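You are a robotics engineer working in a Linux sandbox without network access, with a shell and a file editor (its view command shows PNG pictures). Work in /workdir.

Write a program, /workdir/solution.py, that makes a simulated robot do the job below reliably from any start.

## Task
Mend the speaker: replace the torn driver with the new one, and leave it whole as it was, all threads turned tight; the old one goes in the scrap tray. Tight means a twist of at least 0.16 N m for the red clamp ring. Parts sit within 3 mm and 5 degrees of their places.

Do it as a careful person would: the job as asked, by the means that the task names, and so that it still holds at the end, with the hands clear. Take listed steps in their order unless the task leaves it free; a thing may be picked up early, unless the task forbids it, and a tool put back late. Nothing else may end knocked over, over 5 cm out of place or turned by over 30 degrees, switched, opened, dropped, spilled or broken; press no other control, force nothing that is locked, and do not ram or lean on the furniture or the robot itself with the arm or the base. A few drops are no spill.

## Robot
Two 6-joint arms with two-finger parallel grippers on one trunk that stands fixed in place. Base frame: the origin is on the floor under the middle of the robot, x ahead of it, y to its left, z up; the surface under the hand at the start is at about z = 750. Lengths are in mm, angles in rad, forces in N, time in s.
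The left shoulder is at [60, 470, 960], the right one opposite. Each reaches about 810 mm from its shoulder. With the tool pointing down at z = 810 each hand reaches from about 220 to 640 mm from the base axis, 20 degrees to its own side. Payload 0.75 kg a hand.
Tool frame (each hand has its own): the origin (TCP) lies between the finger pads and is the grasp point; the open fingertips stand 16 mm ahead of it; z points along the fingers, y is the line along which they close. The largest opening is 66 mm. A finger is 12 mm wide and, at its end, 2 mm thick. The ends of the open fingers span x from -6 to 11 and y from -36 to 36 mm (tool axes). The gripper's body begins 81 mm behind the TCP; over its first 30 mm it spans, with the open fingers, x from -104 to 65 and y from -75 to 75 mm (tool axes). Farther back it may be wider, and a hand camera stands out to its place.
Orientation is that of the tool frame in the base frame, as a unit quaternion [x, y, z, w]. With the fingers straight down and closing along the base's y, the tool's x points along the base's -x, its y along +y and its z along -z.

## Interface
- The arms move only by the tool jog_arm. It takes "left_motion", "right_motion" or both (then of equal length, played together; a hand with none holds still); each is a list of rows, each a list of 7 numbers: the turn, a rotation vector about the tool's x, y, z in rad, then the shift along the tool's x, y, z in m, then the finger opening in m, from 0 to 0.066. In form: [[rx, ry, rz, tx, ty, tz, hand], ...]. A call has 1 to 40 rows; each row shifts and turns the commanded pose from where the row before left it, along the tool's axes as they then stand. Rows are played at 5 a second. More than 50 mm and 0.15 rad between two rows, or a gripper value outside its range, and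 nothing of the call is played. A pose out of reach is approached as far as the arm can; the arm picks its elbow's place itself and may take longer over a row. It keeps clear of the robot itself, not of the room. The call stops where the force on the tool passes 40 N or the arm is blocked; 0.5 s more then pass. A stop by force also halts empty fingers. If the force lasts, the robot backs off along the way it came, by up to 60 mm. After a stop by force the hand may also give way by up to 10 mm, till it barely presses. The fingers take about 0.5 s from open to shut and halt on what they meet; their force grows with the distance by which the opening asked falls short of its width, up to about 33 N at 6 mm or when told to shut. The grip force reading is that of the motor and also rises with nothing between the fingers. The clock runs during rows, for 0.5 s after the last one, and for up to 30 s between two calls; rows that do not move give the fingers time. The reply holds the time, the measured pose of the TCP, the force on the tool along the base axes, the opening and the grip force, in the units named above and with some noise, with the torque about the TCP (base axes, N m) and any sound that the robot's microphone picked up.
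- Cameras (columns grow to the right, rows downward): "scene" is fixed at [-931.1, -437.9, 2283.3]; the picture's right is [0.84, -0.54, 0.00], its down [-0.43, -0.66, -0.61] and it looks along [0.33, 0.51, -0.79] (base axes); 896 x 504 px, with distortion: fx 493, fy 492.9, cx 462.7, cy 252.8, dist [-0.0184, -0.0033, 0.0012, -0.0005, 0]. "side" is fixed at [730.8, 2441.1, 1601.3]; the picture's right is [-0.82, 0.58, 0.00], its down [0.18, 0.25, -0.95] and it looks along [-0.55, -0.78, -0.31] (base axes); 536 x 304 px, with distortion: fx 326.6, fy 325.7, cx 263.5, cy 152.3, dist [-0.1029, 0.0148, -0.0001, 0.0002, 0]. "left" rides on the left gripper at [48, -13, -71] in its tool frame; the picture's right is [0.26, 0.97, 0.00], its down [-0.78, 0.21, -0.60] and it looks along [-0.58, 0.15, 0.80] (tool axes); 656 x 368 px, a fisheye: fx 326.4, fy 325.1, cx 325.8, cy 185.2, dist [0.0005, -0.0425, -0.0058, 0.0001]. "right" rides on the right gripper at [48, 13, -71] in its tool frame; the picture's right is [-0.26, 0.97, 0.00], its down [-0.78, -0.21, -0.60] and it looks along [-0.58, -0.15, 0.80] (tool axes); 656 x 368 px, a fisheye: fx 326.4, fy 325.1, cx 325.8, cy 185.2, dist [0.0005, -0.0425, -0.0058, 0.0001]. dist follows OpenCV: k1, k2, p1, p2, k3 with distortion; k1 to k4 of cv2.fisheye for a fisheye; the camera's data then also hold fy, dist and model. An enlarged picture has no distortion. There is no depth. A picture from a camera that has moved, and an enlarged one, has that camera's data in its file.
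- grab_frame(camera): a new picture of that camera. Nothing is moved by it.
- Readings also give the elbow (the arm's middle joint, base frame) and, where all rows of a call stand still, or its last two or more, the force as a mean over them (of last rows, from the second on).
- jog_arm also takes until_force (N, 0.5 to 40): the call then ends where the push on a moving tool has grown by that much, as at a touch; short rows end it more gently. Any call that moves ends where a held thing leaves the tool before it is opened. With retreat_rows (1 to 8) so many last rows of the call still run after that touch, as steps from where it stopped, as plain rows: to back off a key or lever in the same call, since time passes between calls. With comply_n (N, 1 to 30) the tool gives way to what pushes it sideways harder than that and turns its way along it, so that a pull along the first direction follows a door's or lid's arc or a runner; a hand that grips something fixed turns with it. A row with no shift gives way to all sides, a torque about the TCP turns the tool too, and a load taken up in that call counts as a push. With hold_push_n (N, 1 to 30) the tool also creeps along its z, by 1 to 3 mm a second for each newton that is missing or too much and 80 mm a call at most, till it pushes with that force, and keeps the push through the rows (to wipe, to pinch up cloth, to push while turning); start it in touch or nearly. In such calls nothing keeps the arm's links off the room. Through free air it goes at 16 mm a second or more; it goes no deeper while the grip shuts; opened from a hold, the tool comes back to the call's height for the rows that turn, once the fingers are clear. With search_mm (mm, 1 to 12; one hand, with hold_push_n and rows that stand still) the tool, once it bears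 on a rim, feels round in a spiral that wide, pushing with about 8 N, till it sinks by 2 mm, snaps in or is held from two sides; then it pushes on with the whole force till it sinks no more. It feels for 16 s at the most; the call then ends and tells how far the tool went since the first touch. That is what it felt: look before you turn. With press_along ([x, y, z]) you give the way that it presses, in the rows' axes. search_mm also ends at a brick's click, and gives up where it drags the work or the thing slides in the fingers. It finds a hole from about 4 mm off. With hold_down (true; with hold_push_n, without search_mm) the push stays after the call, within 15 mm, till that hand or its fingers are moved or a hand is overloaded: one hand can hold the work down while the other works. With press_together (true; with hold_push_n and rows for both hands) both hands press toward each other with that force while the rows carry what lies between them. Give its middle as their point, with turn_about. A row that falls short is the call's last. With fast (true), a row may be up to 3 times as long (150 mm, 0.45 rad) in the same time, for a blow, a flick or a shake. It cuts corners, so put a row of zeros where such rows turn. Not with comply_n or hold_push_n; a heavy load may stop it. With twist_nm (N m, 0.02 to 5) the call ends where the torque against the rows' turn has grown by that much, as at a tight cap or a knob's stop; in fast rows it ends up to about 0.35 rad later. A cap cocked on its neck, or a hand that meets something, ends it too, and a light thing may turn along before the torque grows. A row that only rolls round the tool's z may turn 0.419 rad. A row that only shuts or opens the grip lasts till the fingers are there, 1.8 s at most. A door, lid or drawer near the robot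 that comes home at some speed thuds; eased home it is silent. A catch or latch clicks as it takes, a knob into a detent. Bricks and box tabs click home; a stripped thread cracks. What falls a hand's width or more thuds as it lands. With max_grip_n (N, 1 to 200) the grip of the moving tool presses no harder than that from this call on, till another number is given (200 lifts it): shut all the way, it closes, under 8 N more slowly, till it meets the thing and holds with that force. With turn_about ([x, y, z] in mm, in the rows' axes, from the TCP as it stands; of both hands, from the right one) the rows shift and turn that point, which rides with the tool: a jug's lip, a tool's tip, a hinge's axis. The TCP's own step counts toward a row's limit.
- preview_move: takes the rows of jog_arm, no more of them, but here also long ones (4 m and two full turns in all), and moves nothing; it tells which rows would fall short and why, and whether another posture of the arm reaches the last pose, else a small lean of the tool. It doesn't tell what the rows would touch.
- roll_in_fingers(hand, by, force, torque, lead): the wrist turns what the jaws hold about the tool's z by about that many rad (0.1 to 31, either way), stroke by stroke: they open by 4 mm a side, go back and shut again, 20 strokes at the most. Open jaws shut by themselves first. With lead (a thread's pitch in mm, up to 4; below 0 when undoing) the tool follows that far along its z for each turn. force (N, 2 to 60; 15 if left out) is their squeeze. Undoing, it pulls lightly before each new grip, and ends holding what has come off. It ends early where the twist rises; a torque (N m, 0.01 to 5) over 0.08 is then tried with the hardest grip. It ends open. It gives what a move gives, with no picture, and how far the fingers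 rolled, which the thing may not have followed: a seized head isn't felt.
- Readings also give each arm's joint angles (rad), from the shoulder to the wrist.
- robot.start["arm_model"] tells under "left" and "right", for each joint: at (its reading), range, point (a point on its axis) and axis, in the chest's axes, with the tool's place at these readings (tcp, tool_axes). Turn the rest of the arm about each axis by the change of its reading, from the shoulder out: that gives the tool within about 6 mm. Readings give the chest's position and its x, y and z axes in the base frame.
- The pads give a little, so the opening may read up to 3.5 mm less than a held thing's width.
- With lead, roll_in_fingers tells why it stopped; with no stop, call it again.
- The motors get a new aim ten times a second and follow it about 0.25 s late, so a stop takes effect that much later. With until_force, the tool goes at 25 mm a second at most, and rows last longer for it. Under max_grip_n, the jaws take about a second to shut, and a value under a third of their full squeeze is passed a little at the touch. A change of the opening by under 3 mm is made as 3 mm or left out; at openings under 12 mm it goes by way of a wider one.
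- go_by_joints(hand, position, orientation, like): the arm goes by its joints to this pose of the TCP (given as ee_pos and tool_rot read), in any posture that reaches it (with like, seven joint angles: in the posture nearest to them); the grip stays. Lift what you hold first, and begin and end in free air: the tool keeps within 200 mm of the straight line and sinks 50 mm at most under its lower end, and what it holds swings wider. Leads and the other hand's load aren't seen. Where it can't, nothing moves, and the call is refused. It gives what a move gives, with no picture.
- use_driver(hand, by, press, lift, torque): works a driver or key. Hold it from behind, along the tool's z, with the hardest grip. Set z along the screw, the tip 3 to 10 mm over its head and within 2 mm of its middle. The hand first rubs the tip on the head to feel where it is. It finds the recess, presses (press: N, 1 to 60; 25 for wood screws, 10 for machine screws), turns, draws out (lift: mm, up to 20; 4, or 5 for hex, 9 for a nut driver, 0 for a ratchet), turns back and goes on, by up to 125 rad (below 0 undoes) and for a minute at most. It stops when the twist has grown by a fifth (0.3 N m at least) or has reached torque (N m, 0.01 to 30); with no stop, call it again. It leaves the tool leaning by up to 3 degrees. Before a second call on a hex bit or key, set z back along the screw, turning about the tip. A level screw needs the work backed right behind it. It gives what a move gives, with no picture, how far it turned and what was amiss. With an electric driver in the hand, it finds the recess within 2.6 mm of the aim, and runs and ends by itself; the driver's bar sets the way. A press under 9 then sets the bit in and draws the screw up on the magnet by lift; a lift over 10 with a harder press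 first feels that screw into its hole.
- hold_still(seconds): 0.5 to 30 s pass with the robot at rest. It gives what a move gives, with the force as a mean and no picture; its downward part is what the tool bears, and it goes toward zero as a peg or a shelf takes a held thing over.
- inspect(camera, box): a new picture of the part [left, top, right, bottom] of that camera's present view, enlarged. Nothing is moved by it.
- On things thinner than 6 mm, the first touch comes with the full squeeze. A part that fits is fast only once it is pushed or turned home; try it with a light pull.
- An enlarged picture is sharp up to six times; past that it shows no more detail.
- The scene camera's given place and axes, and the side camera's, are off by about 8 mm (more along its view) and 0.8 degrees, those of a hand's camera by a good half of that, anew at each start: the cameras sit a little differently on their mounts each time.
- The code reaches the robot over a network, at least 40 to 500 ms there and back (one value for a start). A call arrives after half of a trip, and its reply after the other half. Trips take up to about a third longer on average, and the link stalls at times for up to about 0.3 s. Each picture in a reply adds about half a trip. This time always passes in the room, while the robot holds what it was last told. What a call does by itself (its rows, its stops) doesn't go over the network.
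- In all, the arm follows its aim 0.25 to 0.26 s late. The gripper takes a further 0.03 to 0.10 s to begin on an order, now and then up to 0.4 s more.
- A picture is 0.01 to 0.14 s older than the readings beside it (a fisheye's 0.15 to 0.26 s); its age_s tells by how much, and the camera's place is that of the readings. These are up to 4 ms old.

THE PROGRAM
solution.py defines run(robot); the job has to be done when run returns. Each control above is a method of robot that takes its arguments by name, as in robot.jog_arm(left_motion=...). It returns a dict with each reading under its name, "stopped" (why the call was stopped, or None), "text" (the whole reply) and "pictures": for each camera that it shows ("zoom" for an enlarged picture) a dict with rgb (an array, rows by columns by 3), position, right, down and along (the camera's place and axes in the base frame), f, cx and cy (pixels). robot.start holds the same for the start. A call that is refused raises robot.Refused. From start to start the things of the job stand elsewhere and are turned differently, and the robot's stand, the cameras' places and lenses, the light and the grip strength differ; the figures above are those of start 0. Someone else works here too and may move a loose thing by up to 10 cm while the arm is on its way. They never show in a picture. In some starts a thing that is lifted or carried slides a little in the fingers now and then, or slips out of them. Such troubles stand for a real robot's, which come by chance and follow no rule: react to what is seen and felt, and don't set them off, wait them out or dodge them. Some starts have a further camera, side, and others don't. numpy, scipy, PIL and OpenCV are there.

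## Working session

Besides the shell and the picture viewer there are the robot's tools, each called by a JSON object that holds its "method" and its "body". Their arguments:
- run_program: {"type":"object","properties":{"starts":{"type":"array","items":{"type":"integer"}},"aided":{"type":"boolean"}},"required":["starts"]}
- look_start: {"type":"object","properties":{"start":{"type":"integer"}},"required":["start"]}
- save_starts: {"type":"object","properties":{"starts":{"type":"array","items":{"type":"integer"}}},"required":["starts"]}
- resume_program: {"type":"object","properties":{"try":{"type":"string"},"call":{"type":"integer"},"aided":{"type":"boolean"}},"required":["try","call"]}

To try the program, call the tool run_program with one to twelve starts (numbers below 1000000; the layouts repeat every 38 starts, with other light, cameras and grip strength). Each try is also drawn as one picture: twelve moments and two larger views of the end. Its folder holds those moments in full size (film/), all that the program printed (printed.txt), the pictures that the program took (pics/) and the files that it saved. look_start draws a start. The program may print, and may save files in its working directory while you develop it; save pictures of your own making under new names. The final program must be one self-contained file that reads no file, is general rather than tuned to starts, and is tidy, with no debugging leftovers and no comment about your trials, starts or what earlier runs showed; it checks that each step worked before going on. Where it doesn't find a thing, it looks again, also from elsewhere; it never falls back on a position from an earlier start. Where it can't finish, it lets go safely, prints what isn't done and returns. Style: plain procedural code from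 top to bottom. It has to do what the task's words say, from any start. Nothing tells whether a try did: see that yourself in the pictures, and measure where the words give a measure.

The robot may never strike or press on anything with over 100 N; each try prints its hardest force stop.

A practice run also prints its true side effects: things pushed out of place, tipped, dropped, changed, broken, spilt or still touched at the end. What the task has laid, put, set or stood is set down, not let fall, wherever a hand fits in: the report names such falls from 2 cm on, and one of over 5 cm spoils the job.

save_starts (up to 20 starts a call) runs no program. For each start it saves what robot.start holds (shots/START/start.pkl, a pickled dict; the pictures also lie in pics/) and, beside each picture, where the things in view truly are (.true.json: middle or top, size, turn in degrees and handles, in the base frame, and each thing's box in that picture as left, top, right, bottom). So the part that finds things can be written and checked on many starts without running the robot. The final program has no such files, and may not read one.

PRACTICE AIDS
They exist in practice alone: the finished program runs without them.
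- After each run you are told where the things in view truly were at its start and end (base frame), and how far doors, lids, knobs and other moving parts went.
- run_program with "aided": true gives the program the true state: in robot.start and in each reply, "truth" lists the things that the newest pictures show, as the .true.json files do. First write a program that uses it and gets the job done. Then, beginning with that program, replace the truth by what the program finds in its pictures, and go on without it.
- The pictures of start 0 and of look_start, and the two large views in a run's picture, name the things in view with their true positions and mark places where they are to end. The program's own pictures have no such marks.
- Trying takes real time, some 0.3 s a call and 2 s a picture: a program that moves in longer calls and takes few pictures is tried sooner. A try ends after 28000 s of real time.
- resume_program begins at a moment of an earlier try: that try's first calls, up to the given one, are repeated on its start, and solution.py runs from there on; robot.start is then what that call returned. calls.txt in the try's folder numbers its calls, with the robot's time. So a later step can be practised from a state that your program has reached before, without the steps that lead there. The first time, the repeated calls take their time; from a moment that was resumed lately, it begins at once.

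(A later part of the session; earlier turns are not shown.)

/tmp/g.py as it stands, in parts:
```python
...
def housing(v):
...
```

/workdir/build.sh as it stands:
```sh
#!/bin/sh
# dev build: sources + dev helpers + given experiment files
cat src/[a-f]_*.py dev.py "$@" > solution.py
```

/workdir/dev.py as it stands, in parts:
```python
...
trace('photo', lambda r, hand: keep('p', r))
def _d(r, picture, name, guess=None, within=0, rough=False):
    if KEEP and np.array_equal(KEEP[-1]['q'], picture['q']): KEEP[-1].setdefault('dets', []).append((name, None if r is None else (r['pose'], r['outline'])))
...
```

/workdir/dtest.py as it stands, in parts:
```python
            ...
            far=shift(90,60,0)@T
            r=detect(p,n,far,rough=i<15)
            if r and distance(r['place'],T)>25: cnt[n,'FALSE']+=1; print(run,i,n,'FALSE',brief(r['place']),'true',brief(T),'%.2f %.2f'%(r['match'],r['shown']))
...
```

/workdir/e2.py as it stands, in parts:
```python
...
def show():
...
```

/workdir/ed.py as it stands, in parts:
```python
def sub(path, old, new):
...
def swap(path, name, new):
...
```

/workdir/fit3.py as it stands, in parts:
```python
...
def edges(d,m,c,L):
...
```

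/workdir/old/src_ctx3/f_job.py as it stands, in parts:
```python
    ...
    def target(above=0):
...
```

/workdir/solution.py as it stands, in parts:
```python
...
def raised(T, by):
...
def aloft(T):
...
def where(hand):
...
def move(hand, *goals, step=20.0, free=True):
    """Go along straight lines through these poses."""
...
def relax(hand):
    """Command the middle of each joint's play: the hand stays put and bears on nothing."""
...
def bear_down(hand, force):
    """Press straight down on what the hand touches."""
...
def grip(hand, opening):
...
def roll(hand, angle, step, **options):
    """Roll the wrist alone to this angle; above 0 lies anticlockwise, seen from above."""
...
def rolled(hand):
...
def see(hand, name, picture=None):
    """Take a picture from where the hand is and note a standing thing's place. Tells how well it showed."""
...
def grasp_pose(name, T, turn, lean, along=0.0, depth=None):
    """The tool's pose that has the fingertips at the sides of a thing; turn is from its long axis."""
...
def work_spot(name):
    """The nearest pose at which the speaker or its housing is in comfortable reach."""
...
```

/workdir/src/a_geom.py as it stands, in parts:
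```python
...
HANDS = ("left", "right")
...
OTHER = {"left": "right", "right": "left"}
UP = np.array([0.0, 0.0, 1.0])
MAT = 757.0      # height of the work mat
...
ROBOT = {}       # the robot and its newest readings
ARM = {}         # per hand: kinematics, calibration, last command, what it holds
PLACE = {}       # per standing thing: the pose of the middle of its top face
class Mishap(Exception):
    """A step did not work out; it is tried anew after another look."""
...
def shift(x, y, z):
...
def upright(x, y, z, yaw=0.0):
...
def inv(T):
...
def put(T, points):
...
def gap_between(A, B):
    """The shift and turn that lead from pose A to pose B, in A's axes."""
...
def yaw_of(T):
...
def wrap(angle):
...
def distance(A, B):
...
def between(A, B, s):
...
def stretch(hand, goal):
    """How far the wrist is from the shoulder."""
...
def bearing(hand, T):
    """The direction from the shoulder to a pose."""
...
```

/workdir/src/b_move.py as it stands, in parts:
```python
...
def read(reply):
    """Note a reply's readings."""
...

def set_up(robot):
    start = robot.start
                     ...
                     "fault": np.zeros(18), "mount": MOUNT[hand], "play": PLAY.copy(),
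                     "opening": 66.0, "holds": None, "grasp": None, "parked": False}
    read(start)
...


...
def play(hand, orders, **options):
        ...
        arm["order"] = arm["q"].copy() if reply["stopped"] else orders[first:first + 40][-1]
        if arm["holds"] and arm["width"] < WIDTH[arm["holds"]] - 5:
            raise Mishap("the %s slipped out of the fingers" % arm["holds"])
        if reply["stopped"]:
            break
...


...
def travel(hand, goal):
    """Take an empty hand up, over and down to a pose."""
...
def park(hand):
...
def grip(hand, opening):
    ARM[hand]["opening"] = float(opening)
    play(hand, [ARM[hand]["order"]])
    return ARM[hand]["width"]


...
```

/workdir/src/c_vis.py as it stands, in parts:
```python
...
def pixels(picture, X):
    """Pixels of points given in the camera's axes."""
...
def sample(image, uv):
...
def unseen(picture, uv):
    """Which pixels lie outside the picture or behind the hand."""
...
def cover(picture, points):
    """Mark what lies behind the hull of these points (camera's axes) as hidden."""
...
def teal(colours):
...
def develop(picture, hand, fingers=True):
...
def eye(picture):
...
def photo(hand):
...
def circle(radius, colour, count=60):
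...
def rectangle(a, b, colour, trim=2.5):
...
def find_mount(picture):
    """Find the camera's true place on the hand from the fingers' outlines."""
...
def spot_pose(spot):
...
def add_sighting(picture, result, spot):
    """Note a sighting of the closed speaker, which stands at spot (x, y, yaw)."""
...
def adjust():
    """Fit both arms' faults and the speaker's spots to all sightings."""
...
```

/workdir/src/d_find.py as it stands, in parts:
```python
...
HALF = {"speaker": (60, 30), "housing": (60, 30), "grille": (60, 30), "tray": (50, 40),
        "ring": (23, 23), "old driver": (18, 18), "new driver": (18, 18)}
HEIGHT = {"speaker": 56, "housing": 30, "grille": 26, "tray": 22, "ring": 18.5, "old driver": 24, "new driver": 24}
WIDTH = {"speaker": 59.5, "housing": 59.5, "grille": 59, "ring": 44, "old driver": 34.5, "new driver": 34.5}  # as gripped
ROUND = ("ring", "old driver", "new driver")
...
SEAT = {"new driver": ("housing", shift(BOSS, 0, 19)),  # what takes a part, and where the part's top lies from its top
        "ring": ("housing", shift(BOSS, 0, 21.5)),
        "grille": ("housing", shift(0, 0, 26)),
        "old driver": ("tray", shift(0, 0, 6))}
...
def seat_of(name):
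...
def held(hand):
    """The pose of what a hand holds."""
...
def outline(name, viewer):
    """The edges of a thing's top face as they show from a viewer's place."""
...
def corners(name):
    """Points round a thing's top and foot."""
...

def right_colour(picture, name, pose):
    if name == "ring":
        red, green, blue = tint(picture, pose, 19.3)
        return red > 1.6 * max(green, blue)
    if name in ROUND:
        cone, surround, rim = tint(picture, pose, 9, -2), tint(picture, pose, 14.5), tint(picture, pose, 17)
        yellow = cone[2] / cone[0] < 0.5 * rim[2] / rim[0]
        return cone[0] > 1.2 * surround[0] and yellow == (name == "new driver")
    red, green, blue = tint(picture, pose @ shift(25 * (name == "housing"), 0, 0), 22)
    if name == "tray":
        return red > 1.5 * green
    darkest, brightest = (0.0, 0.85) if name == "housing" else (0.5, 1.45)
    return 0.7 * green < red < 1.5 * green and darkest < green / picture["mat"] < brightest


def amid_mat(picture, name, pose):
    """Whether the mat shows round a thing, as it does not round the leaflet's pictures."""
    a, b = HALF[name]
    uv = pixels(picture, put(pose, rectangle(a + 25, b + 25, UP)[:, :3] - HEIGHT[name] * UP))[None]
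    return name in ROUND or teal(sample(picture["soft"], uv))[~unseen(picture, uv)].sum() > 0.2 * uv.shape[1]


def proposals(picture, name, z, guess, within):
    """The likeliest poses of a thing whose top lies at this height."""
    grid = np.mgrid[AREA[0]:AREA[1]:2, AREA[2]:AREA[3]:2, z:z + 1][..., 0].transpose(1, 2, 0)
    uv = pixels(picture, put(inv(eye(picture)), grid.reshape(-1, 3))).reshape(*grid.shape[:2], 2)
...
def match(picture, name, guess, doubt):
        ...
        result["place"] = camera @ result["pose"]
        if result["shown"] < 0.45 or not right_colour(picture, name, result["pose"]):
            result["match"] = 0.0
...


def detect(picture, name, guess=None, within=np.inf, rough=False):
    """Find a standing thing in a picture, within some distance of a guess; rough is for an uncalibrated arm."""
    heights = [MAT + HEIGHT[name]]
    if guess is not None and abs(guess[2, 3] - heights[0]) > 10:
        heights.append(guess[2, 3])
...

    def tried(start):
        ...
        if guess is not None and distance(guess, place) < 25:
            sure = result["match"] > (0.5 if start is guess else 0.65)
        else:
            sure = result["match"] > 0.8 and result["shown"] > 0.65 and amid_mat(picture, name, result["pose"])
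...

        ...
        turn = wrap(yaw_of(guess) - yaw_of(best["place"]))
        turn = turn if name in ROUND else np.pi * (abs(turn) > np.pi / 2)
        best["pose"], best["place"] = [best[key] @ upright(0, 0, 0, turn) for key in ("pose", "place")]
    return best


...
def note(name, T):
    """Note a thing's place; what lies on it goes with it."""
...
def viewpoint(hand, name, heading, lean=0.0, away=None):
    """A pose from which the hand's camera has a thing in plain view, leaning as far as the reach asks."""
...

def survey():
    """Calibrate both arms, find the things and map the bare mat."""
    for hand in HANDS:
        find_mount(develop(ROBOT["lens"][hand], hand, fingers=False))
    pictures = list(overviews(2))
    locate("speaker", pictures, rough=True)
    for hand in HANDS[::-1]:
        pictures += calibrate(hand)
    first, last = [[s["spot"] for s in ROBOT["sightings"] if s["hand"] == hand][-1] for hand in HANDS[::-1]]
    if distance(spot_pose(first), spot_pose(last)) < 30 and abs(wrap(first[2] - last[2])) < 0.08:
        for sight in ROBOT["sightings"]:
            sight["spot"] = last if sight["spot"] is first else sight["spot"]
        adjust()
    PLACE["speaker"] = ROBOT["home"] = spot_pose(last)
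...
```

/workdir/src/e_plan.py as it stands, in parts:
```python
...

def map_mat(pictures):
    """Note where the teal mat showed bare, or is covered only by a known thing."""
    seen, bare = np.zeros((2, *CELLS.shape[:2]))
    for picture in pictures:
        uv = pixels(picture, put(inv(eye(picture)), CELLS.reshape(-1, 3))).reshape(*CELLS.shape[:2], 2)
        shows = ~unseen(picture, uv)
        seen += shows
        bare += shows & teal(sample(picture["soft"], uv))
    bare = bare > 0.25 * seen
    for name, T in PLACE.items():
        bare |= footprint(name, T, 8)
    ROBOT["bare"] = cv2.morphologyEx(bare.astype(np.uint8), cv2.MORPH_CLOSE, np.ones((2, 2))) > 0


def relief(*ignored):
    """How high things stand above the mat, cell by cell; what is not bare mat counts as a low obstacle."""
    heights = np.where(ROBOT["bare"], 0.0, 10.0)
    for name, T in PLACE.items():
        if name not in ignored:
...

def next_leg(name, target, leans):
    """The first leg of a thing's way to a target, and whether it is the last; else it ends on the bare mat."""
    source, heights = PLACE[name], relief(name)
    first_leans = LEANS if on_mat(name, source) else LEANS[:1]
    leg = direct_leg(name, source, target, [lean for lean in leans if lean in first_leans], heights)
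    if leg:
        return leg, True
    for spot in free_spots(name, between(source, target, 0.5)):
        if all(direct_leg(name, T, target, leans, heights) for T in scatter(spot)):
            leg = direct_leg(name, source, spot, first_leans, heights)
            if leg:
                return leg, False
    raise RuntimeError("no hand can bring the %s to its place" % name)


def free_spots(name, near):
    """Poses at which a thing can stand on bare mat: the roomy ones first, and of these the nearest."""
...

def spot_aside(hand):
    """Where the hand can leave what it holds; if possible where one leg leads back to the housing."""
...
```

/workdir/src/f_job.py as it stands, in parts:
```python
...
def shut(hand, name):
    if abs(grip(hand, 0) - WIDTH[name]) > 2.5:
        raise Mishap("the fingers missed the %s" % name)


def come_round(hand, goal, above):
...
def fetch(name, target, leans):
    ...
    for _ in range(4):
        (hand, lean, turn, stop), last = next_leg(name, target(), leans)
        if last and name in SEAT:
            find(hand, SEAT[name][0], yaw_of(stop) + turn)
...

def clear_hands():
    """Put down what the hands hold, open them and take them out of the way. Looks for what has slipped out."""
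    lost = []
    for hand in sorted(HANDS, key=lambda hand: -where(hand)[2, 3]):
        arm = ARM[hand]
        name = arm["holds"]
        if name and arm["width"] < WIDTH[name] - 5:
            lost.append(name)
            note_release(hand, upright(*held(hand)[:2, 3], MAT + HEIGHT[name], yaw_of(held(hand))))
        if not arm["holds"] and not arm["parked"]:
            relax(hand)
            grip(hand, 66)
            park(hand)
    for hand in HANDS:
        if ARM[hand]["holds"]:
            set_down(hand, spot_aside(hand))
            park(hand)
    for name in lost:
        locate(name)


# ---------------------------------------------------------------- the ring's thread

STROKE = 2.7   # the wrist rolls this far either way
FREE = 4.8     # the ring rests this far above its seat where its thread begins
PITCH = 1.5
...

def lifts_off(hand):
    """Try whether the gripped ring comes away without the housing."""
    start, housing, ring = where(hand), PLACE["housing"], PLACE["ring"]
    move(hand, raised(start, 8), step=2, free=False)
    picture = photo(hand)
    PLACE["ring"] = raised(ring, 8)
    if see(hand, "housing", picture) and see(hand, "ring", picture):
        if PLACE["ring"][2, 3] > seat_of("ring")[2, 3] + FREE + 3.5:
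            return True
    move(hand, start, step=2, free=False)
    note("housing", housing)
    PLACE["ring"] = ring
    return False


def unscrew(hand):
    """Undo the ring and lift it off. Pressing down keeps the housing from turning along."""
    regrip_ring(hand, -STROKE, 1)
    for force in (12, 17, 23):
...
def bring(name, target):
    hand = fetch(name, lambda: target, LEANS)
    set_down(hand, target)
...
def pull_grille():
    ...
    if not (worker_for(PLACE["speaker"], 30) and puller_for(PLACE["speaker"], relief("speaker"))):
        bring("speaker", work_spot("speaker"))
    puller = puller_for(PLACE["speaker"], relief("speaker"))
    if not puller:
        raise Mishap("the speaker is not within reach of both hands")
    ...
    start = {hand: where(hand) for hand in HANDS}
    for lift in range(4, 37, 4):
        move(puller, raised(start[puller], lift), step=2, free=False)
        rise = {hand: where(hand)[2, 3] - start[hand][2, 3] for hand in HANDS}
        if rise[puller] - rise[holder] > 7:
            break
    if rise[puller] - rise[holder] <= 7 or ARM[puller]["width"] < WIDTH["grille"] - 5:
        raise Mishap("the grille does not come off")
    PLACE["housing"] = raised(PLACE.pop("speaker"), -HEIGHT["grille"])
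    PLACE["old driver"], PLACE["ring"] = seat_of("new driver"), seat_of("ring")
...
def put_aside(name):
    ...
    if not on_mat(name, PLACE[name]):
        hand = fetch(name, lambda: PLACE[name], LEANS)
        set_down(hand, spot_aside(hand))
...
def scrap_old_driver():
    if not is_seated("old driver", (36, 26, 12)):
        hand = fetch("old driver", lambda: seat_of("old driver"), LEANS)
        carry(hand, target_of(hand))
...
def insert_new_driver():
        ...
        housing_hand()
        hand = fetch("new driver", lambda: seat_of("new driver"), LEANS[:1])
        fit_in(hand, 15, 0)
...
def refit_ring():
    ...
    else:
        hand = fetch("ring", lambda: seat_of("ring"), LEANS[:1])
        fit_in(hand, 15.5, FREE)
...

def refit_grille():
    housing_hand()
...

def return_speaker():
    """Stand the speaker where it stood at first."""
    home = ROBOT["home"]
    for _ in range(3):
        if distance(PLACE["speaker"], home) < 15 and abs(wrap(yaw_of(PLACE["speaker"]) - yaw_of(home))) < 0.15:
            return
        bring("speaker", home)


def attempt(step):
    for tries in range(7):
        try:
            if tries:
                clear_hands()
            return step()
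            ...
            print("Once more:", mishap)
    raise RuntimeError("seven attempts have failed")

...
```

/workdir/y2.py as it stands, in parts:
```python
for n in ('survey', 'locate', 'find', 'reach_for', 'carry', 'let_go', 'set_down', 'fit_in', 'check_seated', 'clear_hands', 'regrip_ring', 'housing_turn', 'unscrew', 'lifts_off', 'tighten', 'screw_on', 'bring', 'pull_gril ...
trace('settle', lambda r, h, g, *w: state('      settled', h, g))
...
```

```bash
cd /workdir && cp -r src old/src_ctx5 && cat > /tmp/e.py <<'E'
exec(open('/workdir/ed.py').read())
# ---- slips
sub('b_move.py','''        if arm["holds"] and arm["width"] < WIDTH[arm["holds"]] - 5:
            raise Mishap("the %s slipped out of the fingers" % arm["holds"])
''','''        if arm["grips"] and arm["width"] < WIDTH[arm["grips"]] - 5:
            name, arm["grips"] = arm["grips"], None
            raise Mishap("the %s slipped out of the fingers" % name)
''')
sub('b_move.py','"opening": 66.0, "holds": None,','"opening": 66.0, "grips": None, "holds": None,')
sub('b_move.py','''    ARM[hand]["opening"] = float(opening)
''','''    ARM[hand].update(opening=float(opening), grips=None)
''')
sub('b_move.py','''def set_up(robot):''','''def latched():
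    """Whether the grille was last heard snapping on rather than popping off."""
    return ROBOT["heard"].rfind("snap") >= ROBOT["heard"].rfind("pop")


def set_up(robot):''')
# ---- vision
swap('d_find.py','tint','''
def colours_at(picture, pose, points):
    """The colours at those of a thing's points that show."""
    uv = pixels(picture, put(pose, points))[None]
    return sample(picture["soft"], uv)[~unseen(picture, uv)]


def tint(picture, pose, edges):
    """The median colour along an outline."""
    colours = colours_at(picture, pose, edges[:, :3])
    return np.median(colours, axis=0) + 1 if len(colours) else np.ones(3)
''')
swap('d_find.py','right_colour','''
def right_colour(picture, name, pose):
    if name == "ring":
        red, green, blue = tint(picture, pose, circle(19.3, UP))
        return red > 1.6 * max(green, blue)
    if name in ROUND:
        cone, surround, rim = [tint(picture, pose @ shift(0, 0, z), circle(r, UP)) for r, z in ((9, -2), (14.5, 0), (17, 0))]
        yellow = cone[2] / cone[0] < 0.5 * rim[2] / rim[0]
        return cone[0] > 1.2 * surround[0] and yellow == (name == "new driver")
    if name == "tray":
        red, green, blue = tint(picture, pose, circle(22, UP))
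        return red > 1.5 * green
    red, green, blue = tint(picture, pose, rectangle(58, 28, UP))
    darkest, brightest = (0.0, 0.75) if name == "housing" else (0.55, 1.6)
    return 0.7 * green < red < 1.5 * green and darkest < green / picture["mat"] < brightest


def wrong_way_round(picture, pose):
    """Whether the plain end of the housing shows where its boss should be."""
    plain = tint(picture, pose, rectangle(58, 28, UP))
    disc = np.vstack([circle(radius, UP, 24)[:, :3] for radius in (11, 13.5, 16, 18.5)])
    ends = [colours_at(picture, pose, disc + [x, 0, 0]) for x in (-24, 24)]
    boss, port = [np.minimum(np.abs(end - plain).max(1) / plain.max(), 0.5).sum() / max(len(end), 1) for end in ends]
    return port > boss
''')
swap('d_find.py','amid_mat','''
def amid_mat(picture, name, pose):
    """Whether the mat shows round a thing, as it does not round the leaflet's pictures."""
    a, b = HALF[name]
    around = rectangle(a + 25, b + 25, UP)[:, :3] - HEIGHT[name] * UP
    return name in ROUND or teal(colours_at(picture, pose, around)).sum() > 0.2 * len(around)
''')
sub('d_find.py','''        if result["shown"] < 0.45 or not''','''        if result["shown"] < (0.45 if name in ROUND or result["match"] < 0.7 else 0.2) or not''')
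sub('d_find.py','''def detect(picture, name, guess=None, within=np.inf, rough=False):
    """Find a standing thing in a picture, within some distance of a guess; rough is for an uncalibrated arm."""
    heights = [MAT + HEIGHT[name]]
''','''def calibrated(hand):
    return sum(sight["hand"] == hand for sight in ROBOT["sightings"]) >= 3


def detect(picture, name, guess=None, within=np.inf):
    """Find a standing thing in a picture, within some distance of a guess."""
    heights, rough = [MAT + HEIGHT[name]], not calibrated(picture["hand"])
''')
sub('d_find.py','''            sure = result["match"] > (0.5 if start is guess else 0.65)
''','''            sure = result["match"] > 0.5 if start is guess else result["match"] > 0.65 and result["shown"] > 0.45
''')
sub('d_find.py','''        turn = turn if name in ROUND else np.pi * (abs(turn) > np.pi / 2)
''','''        if name == "housing" and abs(np.sin(turn)) > 0.5:
            turn = np.pi * wrong_way_round(picture, best["pose"])
        elif name not in ROUND:
            turn = np.pi * (abs(turn) > np.pi / 2)
''')
swap('d_find.py','locate','''
def locate(name, pictures=()):
    """Find a thing anywhere on the mat: in these pictures, else in new ones."""
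    def sightings(pictures):
        results = [(picture, detect(picture, name, PLACE.get(name))) for picture in pictures]
        return [(calibrated(picture["hand"]), result["match"] * result["shown"] / np.linalg.norm(result["pose"][:3, 3]),
                 eye(picture)[:3, 3], result["place"]) for picture, result in results if result]

    found = sightings(pictures) or next(filter(None, (sightings([picture]) for picture in overviews())), None)
    if not found:
        raise RuntimeError("the %s is nowhere to be seen" % name)
    exact, _, camera, place = max(found, key=lambda sighting: sighting[:2])
    top = MAT + HEIGHT[name]
    if exact and place[2, 3] > top + 13:
        top = place[2, 3]
    x, y, _ = camera + (place[:3, 3] - camera) * ((top - camera[2]) / (place[2, 3] - camera[2]) if exact else 1)
    note(name, upright(x, y, top, yaw_of(place)))
''')
swap('d_find.py','calibrate','''
def look_round(hand):
    """Look at the closed speaker from several sides to learn an arm's faults. Gives the pictures."""
    pictures, spot = [], None
    views = [(0, 0.1, 240), (0.9, 0.1, 200), (-0.9, 0.1, 200), (0, 0.35, 190), (-0.4, -0.1, 170), (0.4, 0.2, 260),
             (-0.5, 0.3, 230), (0.5, 0, 180)]
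    park(OTHER[hand])
    for turn, lean, away in views:
        T = viewpoint(hand, "speaker", bearing(hand, PLACE["speaker"]) + turn, lean, away)
        if T is None:
            continue
        travel(hand, T)
        picture = photo(hand)
        result = detect(picture, "speaker", PLACE["speaker"], 130)
        if result is None or result["shown"] < 0.6:
            continue
        if spot is None or distance(result["place"], spot_pose(spot)) > 8 + 12 / len(pictures):
            spot = np.r_[result["place"][:2, 3], yaw_of(result["place"])]
        add_sighting(picture, result, spot)
        adjust()
        PLACE["speaker"] = spot_pose(spot)
        pictures.append(picture)
        if sum(sight["spot"] is spot for sight in ROBOT["sightings"]) == 5:
            break
    return pictures


def calibrate():
    """Calibrate both arms, and one against the other, on the closed speaker. Gives the pictures."""
    pictures, spots = [], []
    for hand in sorted(HANDS, key=lambda hand: stretch(hand, PLACE["speaker"])):
        new = look_round(hand)
        pictures += new
        spots += [ROBOT["sightings"][-1]["spot"]] if new else []
    if not any(map(calibrated, HANDS)) or not spots:
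        raise Mishap("the cameras cannot make out the speaker")
    first, last = spots[0], spots[-1]
    if distance(spot_pose(first), spot_pose(last)) < 30 and abs(wrap(first[2] - last[2])) < 0.08:
        for sight in ROBOT["sightings"]:
            sight["spot"] = last if sight["spot"] is first else sight["spot"]
        adjust()
    PLACE["speaker"] = spot_pose(last)
    return pictures
''')
swap('d_find.py','survey','''
def survey():
    """Calibrate the arms, find the things and map the bare mat."""
    for hand in HANDS:
        find_mount(develop(ROBOT["lens"][hand], hand, fingers=False))
    pictures = list(overviews(2))
    locate("speaker", pictures)
    pictures += calibrate()
    ROBOT["home"] = PLACE["speaker"]
    locate("new driver", pictures[:4])
    locate("tray", pictures[:4])
    map_mat(pictures)
''')
# ---- planning
swap('e_plan.py','map_mat','''
def map_mat(pictures):
    """Note where the teal mat is bare. What a known thing hides is taken to be bare, too."""
    seen, bare = np.zeros((2, *CELLS.shape[:2]))
    for picture in pictures:
        picture = dict(picture, hidden=picture["hidden"].copy())
        for name, T in PLACE.items():
            cover(picture, put(inv(eye(picture)) @ T, corners(name) * [1 + 4 / HALF[name][0], 1 + 4 / HALF[name][1], 1]))
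        uv = pixels(picture, put(inv(eye(picture)), CELLS.reshape(-1, 3))).reshape(*CELLS.shape[:2], 2)
        shows = ~unseen(picture, uv) * (1 if calibrated(picture["hand"]) else 0.1)
        seen += shows
        bare += shows * teal(sample(picture["soft"], uv))
    bare = (bare > 0.25 * seen).astype(np.uint8)
    _, patches, sizes, _ = cv2.connectedComponentsWithStats(bare)
    mat = np.argwhere(patches == 1 + np.argmax(sizes[1:, cv2.CC_STAT_AREA]))[:, ::-1].astype(np.int32)
    within = cv2.fillConvexPoly(np.zeros_like(bare), cv2.convexHull(mat), 1)
    ROBOT["bare"] = cv2.morphologyEx(within * (bare | (seen == 0)), cv2.MORPH_CLOSE, np.ones((2, 2))) > 0
''')
swap('e_plan.py','next_leg','''
def next_leg(name, target, leans):
    """The first leg of a thing's way to a target and whether it is the last, or None; else it ends on the bare mat."""
    source, heights = PLACE[name], relief(name)
    first_leans = LEANS if on_mat(name, source) else LEANS[:1]
    leg = direct_leg(name, source, target, [lean for lean in leans if lean in first_leans], heights)
    if leg:
        return leg, True
    fallback = None
    for spot in free_spots(name, between(source, target, 0.5)):
        leg = direct_leg(name, spot, target, leans, heights) and direct_leg(name, source, spot, first_leans, heights)
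        if leg and all(direct_leg(name, T, target, leans, heights) for T in scatter(spot)):
            return leg, False
        fallback = fallback or leg
    return fallback and (fallback, False)
''')
swap('e_plan.py','spot_aside','''
def relay_spots():
    """Where the drivers are yet to be handed from one arm to the other."""
    legs = [next_leg(name, seat_of(name), leans) for name, leans in (("old driver", LEANS), ("new driver", LEANS[:1]))
            if name in PLACE and SEAT[name][0] in PLACE]
    return [leg[3] for leg, last in filter(None, legs) if not last]


def spot_aside(hand):
    """Where the hand can leave what it holds: if possible out of the way, and one leg from the housing."""
    name, grasp, heights = ARM[hand]["holds"], ARM[hand]["grasp"], relief()
    relays, best, least = relay_spots(), None, np.inf
    for spot in free_spots(name, held(hand)):
        flaws = 2 * any((np.abs(gap_between(spot, T)[:2]) < np.add(HALF[name], 45)).all() for T in relays)
        if flaws < least and workable(hand, spot @ inv(grasp), OPENING[name], heights):
            flaws += name in SEAT and not all(direct_leg(name, T, seat_of(name), LEANS[:1], heights) for T in scatter(spot))
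            if flaws < least:
                best, least = spot, flaws
            if least == 0:
                break
    if best is None:
        raise RuntimeError("there is no room to put the %s down" % name)
    return best
''')
E
python3 /tmp/e.py && sed -i 's/def _d(r, picture, name, guess=None, within=0, rough=False)/def _d(r, picture, name, guess=None, within=0)/' dev.py && sed -i 's/,rough=i<15//' dtest.py && cat plan_test.py | head -60
```

```text
exec(open('/workdir/off.py').read())
import json,time
say=lambda *a:None
for s in range(38):
    st=pickle.load(open('shots/%d/start.pkl'%s,'rb'))
    class R: start=st
    set_up(R)
    tr={}
    for f in glob.glob('shots/%d/pics/*.true.json'%s):
        j=json.load(open(f)); j=j if isinstance(j,list) else j.get('things',j)
        for t in j: tr[t['name']]=t
    if s==0: print(tr.keys(), tr.get('leaflet'), tr['teal kit board'])
    g=lambda n,z: upright(*tr[n]['centre'][:2],z,np.radians(tr[n]['yaw']))
    PLACE.update({'speaker':g('grey speaker grille',813),'new driver':g('new driver',781),'tray':g('scrap tray',779)})
    B=g('teal kit board',757); x,y=np.abs(put(inv(B),CELLS)[...,:2]).transpose(2,0,1)
    ROBOT['bare']=(x<318)&(y<158)&(np.hypot(*(CELLS[...,:2]-B[:2,3]-[-20,160]).transpose(2,0,1))>21)
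    t0=time.time(); S=PLACE['speaker']; out=[brief(S)]
    try:
        if not puller_for(S,relief('speaker')):
            W=work_spot(); leg,last=next_leg('speaker',W,LEANS); out+=['MOVE %.0f %.0f'%(distance(S,W),np.degrees(wrap(yaw_of(W)-yaw_of(S)))),leg[:2],last]; PLACE['speaker']=W
        out+=['puller',puller_for(PLACE['speaker'],relief('speaker')),'worker',worker_for(PLACE['speaker'])]
        H=PLACE['housing']=raised(PLACE.pop('speaker'),-26); PLACE['old driver']=H@DRIVER_SEAT
        for n,T,ls,host in (('old driver',PLACE['tray']@TRAY_SEAT,LEANS,'housing'),('new driver',H@DRIVER_SEAT,LEANS[:1],'housing')):
            for k in range(3):
                leg,last=next_leg(n,T,ls); out+=[n[:3],leg[0][0],leg[1]]; PLACE[n]=leg[3]
                if last: break
    except RuntimeError as e: out+=['ERR',e]
    print(s,*out,'%.1fs'%(time.time()-t0))
```

```bash
cd /workdir && cat > /tmp/e.py <<'E'
exec(open('/workdir/ed.py').read())
F='f_job.py'
sub(F,'''        raise Mishap("the fingers missed the %s" % name)
''','''        raise Mishap("the fingers missed the %s" % name)
    ARM[hand]["grips"] = name
''')
sub(F,'''        (hand, lean, turn, stop), last = next_leg(name, target(), leans)
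''','''        way = next_leg(name, target(), leans)
        if not way:
            raise RuntimeError("no hand can bring the %s to its place" % name)
        (hand, lean, turn, stop), last = way
''')
swap(F,'clear_hands','''
def clear_hands():
    """Put down what the hands hold, open them and take them out of the way. Looks for what has slipped out."""
    lost = []
    for hand in sorted(HANDS, key=lambda hand: -where(hand)[2, 3]):
        arm = ARM[hand]
        name = arm["holds"]
        if name and not arm["grips"]:
            lost.append(name)
            note_release(hand, upright(*held(hand)[:2, 3], MAT + HEIGHT[name], yaw_of(held(hand))))
        if not arm["holds"] and not arm["parked"]:
            arm["grips"] = None
            relax(hand)
            if arm["width"] > 25:
                grip(hand, min(66, arm["width"] + 18))
            move(hand, aloft(where(hand)), step=8, free=False)
            arm["opening"] = 66
            park(hand)
    for hand in HANDS:
        if ARM[hand]["holds"]:
            set_down(hand, spot_aside(hand))
            park(hand)
    for name in lost:
        locate(name)
''')
swap(F,'lifts_off','''
def lifts_off(hand):
    """Try whether the gripped ring comes away without the housing."""
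    start, housing, ring = where(hand), PLACE["housing"], PLACE["ring"]
    move(hand, raised(start, 10), step=2, free=False)
    picture = photo(hand)
    PLACE["ring"] = raised(ring, where(hand)[2, 3] - start[2, 3])
    see(hand, "ring", picture)
    top = PLACE.pop("ring")
    see(hand, "housing", picture)
    PLACE["ring"] = top
    if top[2, 3] > seat_of("ring")[2, 3] + FREE + 3.5:
        return True
    move(hand, start, step=2, free=False)
    note("housing", housing)
    PLACE["ring"] = ring
    return False
''')
swap(F,'unscrew','''
def loosen(hand):
    """Break the gripped ring loose. Pressing down keeps the housing from turning along."""
    for force in (12, 17, 23):
        bear_down(hand, force)
        roll(hand, rolled(hand) + 0.7, 0.07)
        if abs(housing_turn(hand)) < 0.1 and twist(hand) < 0.15:
            return
    raise Mishap("the ring does not come loose")


def unscrew(hand):
    """Undo the ring and lift it off."""
    enough = 2 * np.pi * FREE / PITCH
    regrip_ring(hand, 0 if ROBOT["undone"] > enough else -STROKE, 1)
    for stroke in range(8):
        if ROBOT["undone"] > enough and lifts_off(hand):
            note_grasp(hand, "ring")
            move(hand, raised(where(hand), 18), step=4, free=False)
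            roll(hand, 0, 0.3)
            return
        if stroke:
            regrip_ring(hand, -STROKE, 1)
        start = rolled(hand)
        if stroke == 0:
            loosen(hand)
        bear_down(hand, 3)
        roll(hand, STROKE, 0.3)
        ROBOT["undone"] += rolled(hand) - start
    raise Mishap("the ring does not come off")
''')
sub(F,'''        bring("speaker", work_spot("speaker"))
''','''        bring("speaker", work_spot("speaker"))
        calibrate()
''')
sub(F,'''    for lift in range(4, 37, 4):
        move(puller, raised(start[puller], lift), step=2, free=False)
        rise = {hand: where(hand)[2, 3] - start[hand][2, 3] for hand in HANDS}
        if rise[puller] - rise[holder] > 7:
            break
    if rise[puller] - rise[holder] <= 7 or ARM[puller]["width"] < WIDTH["grille"] - 5:
        raise Mishap("the grille does not come off")
''','''    for lift in [*range(4, 37, 4), 12, 30, 38, 44, 12, 40, 50]:
        move(puller, raised(start[puller], lift), step=2, free=False)
        rise = {hand: where(hand)[2, 3] - start[hand][2, 3] for hand in HANDS}
        if rise[puller] - rise[holder] > 7:
            break
    else:
        raise Mishap("the grille does not come off")
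''')
swap(F,'refit_grille','''
def press_on(hand):
    """Press the gripped grille down until it snaps on."""
    for force in (10, 16, 22, 28):
        bear_down(hand, force)
        if latched():
            break


def refit_grille():
    housing_hand()
    hand = fetch("grille", lambda: seat_of("grille"), LEANS[:1])
    ROBOT["heard"] = "pop"
    for _ in range(3):
        fit_in(hand, 8, 2)
        press_on(hand)
        if latched():
            let_go(hand)
            PLACE["speaker"] = PLACE.pop("grille")
            for name in ("housing", "ring", "new driver"):
                del PLACE[name]
            return
    raise Mishap("the grille does not snap on")
''')
swap(F,'return_speaker','''
def return_speaker():
    """Stand the speaker where it stood at first, and see that its grille is still fast."""
    home = ROBOT["home"]
    find(min(HANDS, key=lambda hand: stretch(hand, PLACE["speaker"])), "speaker")
    if distance(PLACE["speaker"], home) > 25 or abs(wrap(yaw_of(PLACE["speaker"]) - yaw_of(home))) > 0.25:
        bring("speaker", home)
    if not latched():
        hand = fetch("speaker", lambda: PLACE["speaker"], LEANS)
        press_on(hand)
        let_go(hand)
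    if not latched():
        raise Mishap("the grille has come loose")
''')
sub(F,'''    for tries in range(7):''','''    for tries in range(10):''')
sub(F,'seven attempts','ten attempts')
E
python3 /tmp/e.py && sed -i "s/'survey', 'locate',/'survey', 'calibrate', 'loosen', 'press_on', 'locate',/" y2.py && ./build.sh y2.py && python3 -c "import ast;ast.parse(open('solution.py').read())" && timeout 300 python3 dtest.py 3 028_start4 | tail -3 | cut -c1-900
```

```text
028_start4 21 new driver missed d324 0.27; 028_start4 24 old driver missed d189 0.37; 028_start4 27 ring missed d89 0.76; 028_start4 27 old driver missed d92 0.39; 028_start4 30 old driver missed d93 0.30; 028_start4 42 old driver missed d195 0.82; 028_start4 48 ring missed d312 0.73; 
[(('grille', True), 3), (('housing', True), 6), (('new driver', False), 1), (('new driver', True), 7), (('old driver', False), 4), (('old driver', True), 5), (('ring', False), 2), (('ring', True), 6), (('speaker', True), 3), (('tray', True), 7)]
```

```bash
cd /workdir && cat > /tmp/e.py <<'E'
exec(open('/workdir/ed.py').read())
F='f_job.py'
swap(F,'fetch','''
def plan(name, target, leans):
    way = next_leg(name, target, leans)
    if not way:
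        raise RuntimeError("no hand can bring the %s to its place" % name)
    return way


def take(hand, name, turn, lean):
    reach_for(hand, name, turn, lean)
    shut(hand, name)
    note_grasp(hand, name)


def fetch(name, leans, target=None):
    """Take a thing with a hand that reaches the target, or its seat, handing it on by way of the mat if need be."""
    for _ in range(4):
        (hand, lean, turn, stop), last = plan(name, seat_of(name) if target is None else target, leans)
        if last and target is None:
            find(hand, SEAT[name][0], yaw_of(stop) + turn)
            if name == "grille":
                travel(hand, raised(grasp_pose(name, seat_of(name), turn, lean), 25))
                confirm(hand, "housing", None, 0.85)
        take(hand, name, turn, lean)
        if last:
            return hand
        set_down(hand, stop)
    raise Mishap("the %s cannot be brought within reach" % name)
''')
sub(F,'fetch(name, lambda: target, LEANS)','fetch(name, LEANS, target)')
sub(F,'fetch(name, lambda: PLACE[name], LEANS)','fetch(name, LEANS, PLACE[name])')
sub(F,'fetch("old driver", lambda: seat_of("old driver"), LEANS)','fetch("old driver", LEANS)')
sub(F,'fetch("new driver", lambda: seat_of("new driver"), LEANS[:1])','fetch("new driver", LEANS[:1])')
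sub(F,'fetch("ring", lambda: seat_of("ring"), LEANS[:1])','fetch("ring", LEANS[:1])')
sub(F,'fetch("grille", lambda: seat_of("grille"), LEANS[:1])','fetch("grille", LEANS[:1])')
sub(F,'''        hand = fetch("speaker", lambda: PLACE["speaker"], LEANS)
        press_on(hand)
        let_go(hand)
''','''        (hand, lean, turn, _), _ = plan("speaker", PLACE["speaker"], LEANS)
        touch = grasp_pose("speaker", PLACE["speaker"], turn, lean, depth=2)
        ARM[hand]["opening"] = 40
        travel(hand, raised(touch, 15))
        move(hand, touch, step=3, free=False)
        press_on(hand)
''')
sub(F,'"""Press the gripped grille down until it snaps on."""','"""Press the grille down until it snaps on."""')
sub(F,'''        if name in ROUND:
            confirm(hand, "housing", picture, 0.85)
''','''        if name in ROUND and not see(hand, "housing", picture):
            carry(hand, target_of(hand) @ upright(0, 0, 0, -0.8 * np.sign(rolled(hand))))
            picture = photo(hand)
        if name in ROUND:
            confirm(hand, "housing", picture, 0.85)
''') if False else None
E
python3 /tmp/e.py && ./build.sh y2.py && python3 -c "import ast;ast.parse(open('solution.py').read())"
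```

```text
(no output)
```

{"method": "run_program", "body": {"starts": [1,2,3,4,5,6,7,8], "aided": true}}

```text
start 1: the program ran to its end; ended at 439 s after 203 calls; force stops 0; side effects: none; picture: runs/029_start1/film.png
truly, at the start (base frame, mm): black speaker housing middle [426.0, -55.0, 777.0], turned -96.0 degrees; new driver middle [351.0, 127.0, 769.0], turned -129.0 degrees; grey speaker grille middle [426.0, -55.0, 800.0], turned -96.0 degrees; scrap top [407.0, -209.0, 761.0], turned -91.0 degrees; teal kit board middle [441.0, 0.0, 758.0], turned -91.0 degrees; scrap tray middle [407.0, -209.0, 768.0], turned -91.0 degrees
truly, at the end (base frame, mm): black speaker housing middle [352.0, -77.0, 777.0], turned -85.0 degrees; new driver middle [351.0, 127.0, 769.0], turned -129.0 degrees; red clamp ring middle [325.0, -174.0, 766.0], turned -95.0 degrees; grey speaker grille middle [448.0, -67.0, 770.0], turned -88.0 degrees; torn driver middle [350.0, -55.0, 794.0], turned -77.0 degrees; scrap top [407.0, -209.0, 761.0], turned -91.0 degrees; scrap tray middle [407.0, -209.0, 768.0], turned -91.0 degrees; teal kit board middle [441.0, 0.0, 758.0], turned -91.0 degrees; yellow cloth middle [704.0, 422.0, 772.0], its own corners [[594.0, 391.0, 751.0], [717.0, 386.0, 751.0], [748.0, 503.0, 751.0], [675.0, 368.0, 772.0]], 18% lying open
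truly, parts that move: spares box lid flap turns from 90 (shut) to 0 (open) degrees: 0 at the start, 0 to 0 on the way, 0 at the end; spares box lid turns from 90 (shut) to 0 (open) degrees: -0 at the start, -0 to -0 on the way, -0 at the end
#194 Once more: the old driver slipped out of the fingers
#199 Stopped: no hand can bring the old driver to its place. Not done: put the torn driver in the scrap tray, put the new driver in, screw the clamp ring tight, press the grille on, put the speaker back, clear the hands.

start 2: the program ran to its end; ended at 837 s after 431 calls; force stops 0; side effects: none; picture: runs/029_start2/film.png
truly, at the start (base frame, mm): black speaker housing middle [510.0, 167.0, 777.0], turned -112.0 degrees; new driver middle [377.0, 69.0, 769.0], turned -83.0 degrees; grey speaker grille middle [510.0, 167.0, 800.0], turned -112.0 degrees; scrap top [419.0, -207.0, 761.0], turned -88.0 degrees; teal kit board middle [443.0, 4.0, 758.0], turned -88.0 degrees; scrap tray middle [419.0, -207.0, 768.0], turned -88.0 degrees; leaflet middle [727.0, -7.0, 883.0], turned -89.0 degrees
truly, at the end (base frame, mm): black speaker housing middle [510.0, 164.0, 777.0], turned -112.0 degrees; grey speaker grille middle [510.0, 164.0, 800.0], turned -112.0 degrees; scrap top [419.0, -206.0, 761.0], turned -88.0 degrees; scrap tray middle [419.0, -206.0, 768.0], turned -88.0 degrees; teal kit board middle [443.0, 4.0, 758.0], turned -88.0 degrees; yellow cloth middle [704.0, 422.0, 772.0], its own corners [[594.0, 391.0, 751.0], [718.0, 385.0, 751.0], [748.0, 502.0, 751.0], [675.0, 368.0, 772.0]], 18% lying open
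#197 Once more: the old driver is not where it was
#205 Once more: the old driver has moved
#276 Once more: the ring slipped out of the fingers
#431 The speaker is mended.

start 3: the program ran to its end; ended at 789 s after 391 calls; force stops 0; side effects: none; picture: runs/029_start3/film.png
truly, at the start (base frame, mm): black speaker housing middle [444.0, 24.0, 777.0], turned -120.0 degrees; new driver middle [394.0, 208.0, 769.0], turned -117.0 degrees; grey speaker grille middle [444.0, 24.0, 800.0], turned -120.0 degrees; scrap top [402.0, -221.0, 761.0], turned -90.0 degrees; teal kit board middle [433.0, -11.0, 758.0], turned -90.0 degrees; scrap tray middle [402.0, -221.0, 768.0], turned -90.0 degrees
truly, at the end (base frame, mm): black speaker housing middle [445.0, 25.0, 777.0], turned -120.0 degrees; grey speaker grille middle [445.0, 25.0, 800.0], turned -120.0 degrees; torn driver middle [404.0, -219.0, 773.0], turned -131.0 degrees; scrap top [403.0, -221.0, 761.0], turned -90.0 degrees; scrap tray middle [403.0, -221.0, 768.0], turned -90.0 degrees; teal kit board middle [433.0, -11.0, 758.0], turned -90.0 degrees; yellow cloth middle [704.0, 422.0, 772.0], its own corners [[594.0, 391.0, 751.0], [717.0, 386.0, 751.0], [748.0, 503.0, 751.0], [675.0, 368.0, 772.0]], 18% lying open
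truly, parts that move: spares box lid flap turns from 90 (shut) to 0 (open) degrees: 0 at the start, 0 to 0 on the way, 0 at the end; spares box lid turns from 90 (shut) to 0 (open) degrees: -0 at the start, -0 to -0 on the way, -0 at the end
#391 The speaker is mended.

start 4: the program ran to its end; ended at 840 s after 404 calls; force stops 0; side effects: none; picture: runs/029_start4/film.png
truly, at the start (base frame, mm): black speaker housing middle [360.0, -32.0, 777.0], turned -134.0 degrees; new driver middle [318.0, 93.0, 769.0], turned -72.0 degrees; grey speaker grille middle [360.0, -32.0, 800.0], turned -134.0 degrees; scrap top [408.0, -219.0, 761.0], turned -90.0 degrees; teal kit board middle [438.0, -9.0, 758.0], turned -90.0 degrees; scrap tray middle [408.0, -219.0, 768.0], turned -90.0 degrees; leaflet middle [742.0, -4.0, 883.0], turned -89.0 degrees
truly, at the end (base frame, mm): black speaker housing middle [360.0, -32.0, 777.0], turned -134.0 degrees; new driver middle [375.0, -16.0, 794.0], turned -125.0 degrees; grey speaker grille middle [360.0, -32.0, 800.0], turned -134.0 degrees; torn driver middle [410.0, -217.0, 773.0], turned -107.0 degrees; scrap top [408.0, -219.0, 761.0], turned -90.0 degrees; scrap tray middle [408.0, -219.0, 768.0], turned -90.0 degrees; teal kit board middle [438.0, -9.0, 758.0], turned -90.0 degrees; yellow cloth middle [704.0, 422.0, 772.0], its own corners [[594.0, 391.0, 751.0], [718.0, 385.0, 751.0], [748.0, 502.0, 751.0], [675.0, 368.0, 772.0]], 18% lying open
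#404 The speaker is mended.

start 5: the program ran to its end; ended at 890 s after 408 calls; force stops 0; side effects: none; picture: runs/029_start5/film.png
truly, at the start (base frame, mm): black speaker housing middle [437.0, -46.0, 777.0], turned -64.0 degrees; new driver middle [472.0, 161.0, 769.0], turned 66.0 degrees; grey speaker grille middle [437.0, -46.0, 800.0], turned -64.0 degrees; scrap top [468.0, -265.0, 761.0], turned -90.0 degrees; scrap tray middle [468.0, -265.0, 768.0], turned -90.0 degrees; teal kit board middle [498.0, -55.0, 758.0], turned -90.0 degrees
truly, at the end (base frame, mm): black speaker housing middle [436.0, -45.0, 777.0], turned -64.0 degrees; new driver middle [427.0, -26.0, 794.0], turned 41.0 degrees; red clamp ring middle [427.0, -25.0, 800.0], turned -59.0 degrees; grey speaker grille middle [436.0, -45.0, 800.0], turned -64.0 degrees; torn driver middle [470.0, -264.0, 773.0], turned -92.0 degrees; scrap top [468.0, -265.0, 761.0], turned -90.0 degrees; scrap tray middle [468.0, -265.0, 768.0], turned -90.0 degrees; teal kit board middle [498.0, -55.0, 758.0], turned -90.0 degrees
#408 The speaker is mended.

start 6: the program ran to its end; ended at 941 s after 459 calls; force stops 0; side effects: none; picture: runs/029_start6/film.png
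truly, at the start (base frame, mm): black speaker housing middle [407.0, -76.0, 777.0], turned -43.0 degrees; new driver middle [361.0, 41.0, 769.0], turned 99.0 degrees; grey speaker grille middle [407.0, -76.0, 800.0], turned -43.0 degrees; scrap top [418.0, -315.0, 761.0], turned -90.0 degrees; teal kit board middle [448.0, -105.0, 758.0], turned -90.0 degrees; scrap tray middle [418.0, -315.0, 768.0], turned -90.0 degrees; leaflet middle [730.0, -97.0, 883.0], turned -87.0 degrees
truly, at the end (base frame, mm): black speaker housing middle [397.0, -82.0, 777.0], turned -37.0 degrees; new driver middle [379.0, -69.0, 794.0], turned 80.0 degrees; grey speaker grille middle [397.0, -82.0, 800.0], turned -37.0 degrees; torn driver middle [423.0, -313.0, 773.0], turned -62.0 degrees; scrap top [418.0, -315.0, 761.0], turned -90.0 degrees; scrap tray middle [418.0, -315.0, 768.0], turned -90.0 degrees; teal kit board middle [448.0, -105.0, 758.0], turned -90.0 degrees; yellow cloth middle [704.0, 322.0, 772.0], its own corners [[594.0, 291.0, 751.0], [718.0, 285.0, 751.0], [748.0, 402.0, 751.0], [675.0, 268.0, 772.0]], 18% lying open
#339 Once more: the grille is not where it was
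#351 Once more: the grille has moved
#374 Once more: the fingers came down on something
#397 Once more: the fingers came down on something
#420 Once more: the fingers came down on something
#459 The speaker is mended.

start 7: the program ran to its end; ended at 595 s after 225 calls; force stops 0; side effects: none; picture: runs/029_start7/film.png
truly, at the start (base frame, mm): black speaker housing middle [403.0, -94.0, 777.0], turned -144.0 degrees; new driver middle [320.0, 116.0, 769.0], turned -33.0 degrees; grey speaker grille middle [403.0, -94.0, 800.0], turned -144.0 degrees; scrap top [412.0, -223.0, 761.0], turned -89.0 degrees; teal kit board middle [440.0, -13.0, 758.0], turned -89.0 degrees; scrap tray middle [412.0, -223.0, 768.0], turned -89.0 degrees; leaflet middle [726.0, -6.0, 883.0], turned -90.0 degrees
truly, at the end (base frame, mm): black speaker housing middle [403.0, -92.0, 777.0], turned -145.0 degrees; new driver middle [320.0, 116.0, 769.0], turned -33.0 degrees; grey speaker grille middle [403.0, -92.0, 800.0], turned -145.0 degrees; scrap top [412.0, -223.0, 761.0], turned -89.0 degrees; scrap tray middle [412.0, -223.0, 768.0], turned -89.0 degrees; teal kit board middle [440.0, -13.0, 758.0], turned -89.0 degrees; yellow cloth middle [704.0, 422.0, 772.0], its own corners [[594.0, 391.0, 751.0], [718.0, 385.0, 751.0], [748.0, 502.0, 751.0], [675.0, 368.0, 772.0]], 18% lying open
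#77 Once more: the speaker has moved
#89 Once more: the speaker is not where it was
#105 Once more: the speaker is not where it was
#121 Once more: the speaker is not where it was
#137 Once more: the speaker is not where it was
#153 Once more: the speaker is not where it was
#169 Once more: the speaker is not where it was
#185 Once more: the speaker is not where it was
#201 Once more: the speaker is not where it was
#217 Once more: the speaker is not where it was
#217 Stopped: ten attempts have failed. Not done: take the grille off, take the clamp ring off, put the torn driver in the scrap tray, put the new driver in, screw the clamp ring tight, press the grille on, put the speaker back, clear the hands.

start 8: the program ran to its end; ended at 787 s after 387 calls; force stops 0; side effects: none; picture: runs/029_start8/film.png
truly, at the start (base frame, mm): black speaker housing middle [450.0, -74.0, 777.0], turned -118.0 degrees; new driver middle [352.0, 62.0, 769.0], turned 94.0 degrees; grey speaker grille middle [450.0, -74.0, 800.0], turned -118.0 degrees; scrap top [418.0, -215.0, 761.0], turned -90.0 degrees; teal kit board middle [448.0, -5.0, 758.0], turned -90.0 degrees; scrap tray middle [418.0, -215.0, 768.0], turned -90.0 degrees; leaflet middle [738.0, -5.0, 883.0], turned -90.0 degrees
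truly, at the end (base frame, mm): black speaker housing middle [382.0, -94.0, 777.0], turned -119.0 degrees; new driver middle [392.0, -75.0, 794.0], turned 76.0 degrees; red clamp ring middle [392.0, -75.0, 800.0], turned -102.0 degrees; grey speaker grille middle [469.0, -67.0, 770.0], turned -93.0 degrees; torn driver middle [418.0, -214.0, 773.0], turned -124.0 degrees; scrap top [418.0, -215.0, 761.0], turned -90.0 degrees; scrap tray middle [418.0, -215.0, 768.0], turned -90.0 degrees; teal kit board middle [448.0, -5.0, 758.0], turned -90.0 degrees; yellow cloth middle [704.0, 422.0, 772.0], its own corners [[594.0, 391.0, 751.0], [718.0, 385.0, 751.0], [748.0, 502.0, 751.0], [675.0, 368.0, 772.0]], 18% lying open
#122 Once more: the housing has moved
#383 Stopped: no hand can bring the grille to its place. Not done: press the grille on, put the speaker back, clear the hands.
```

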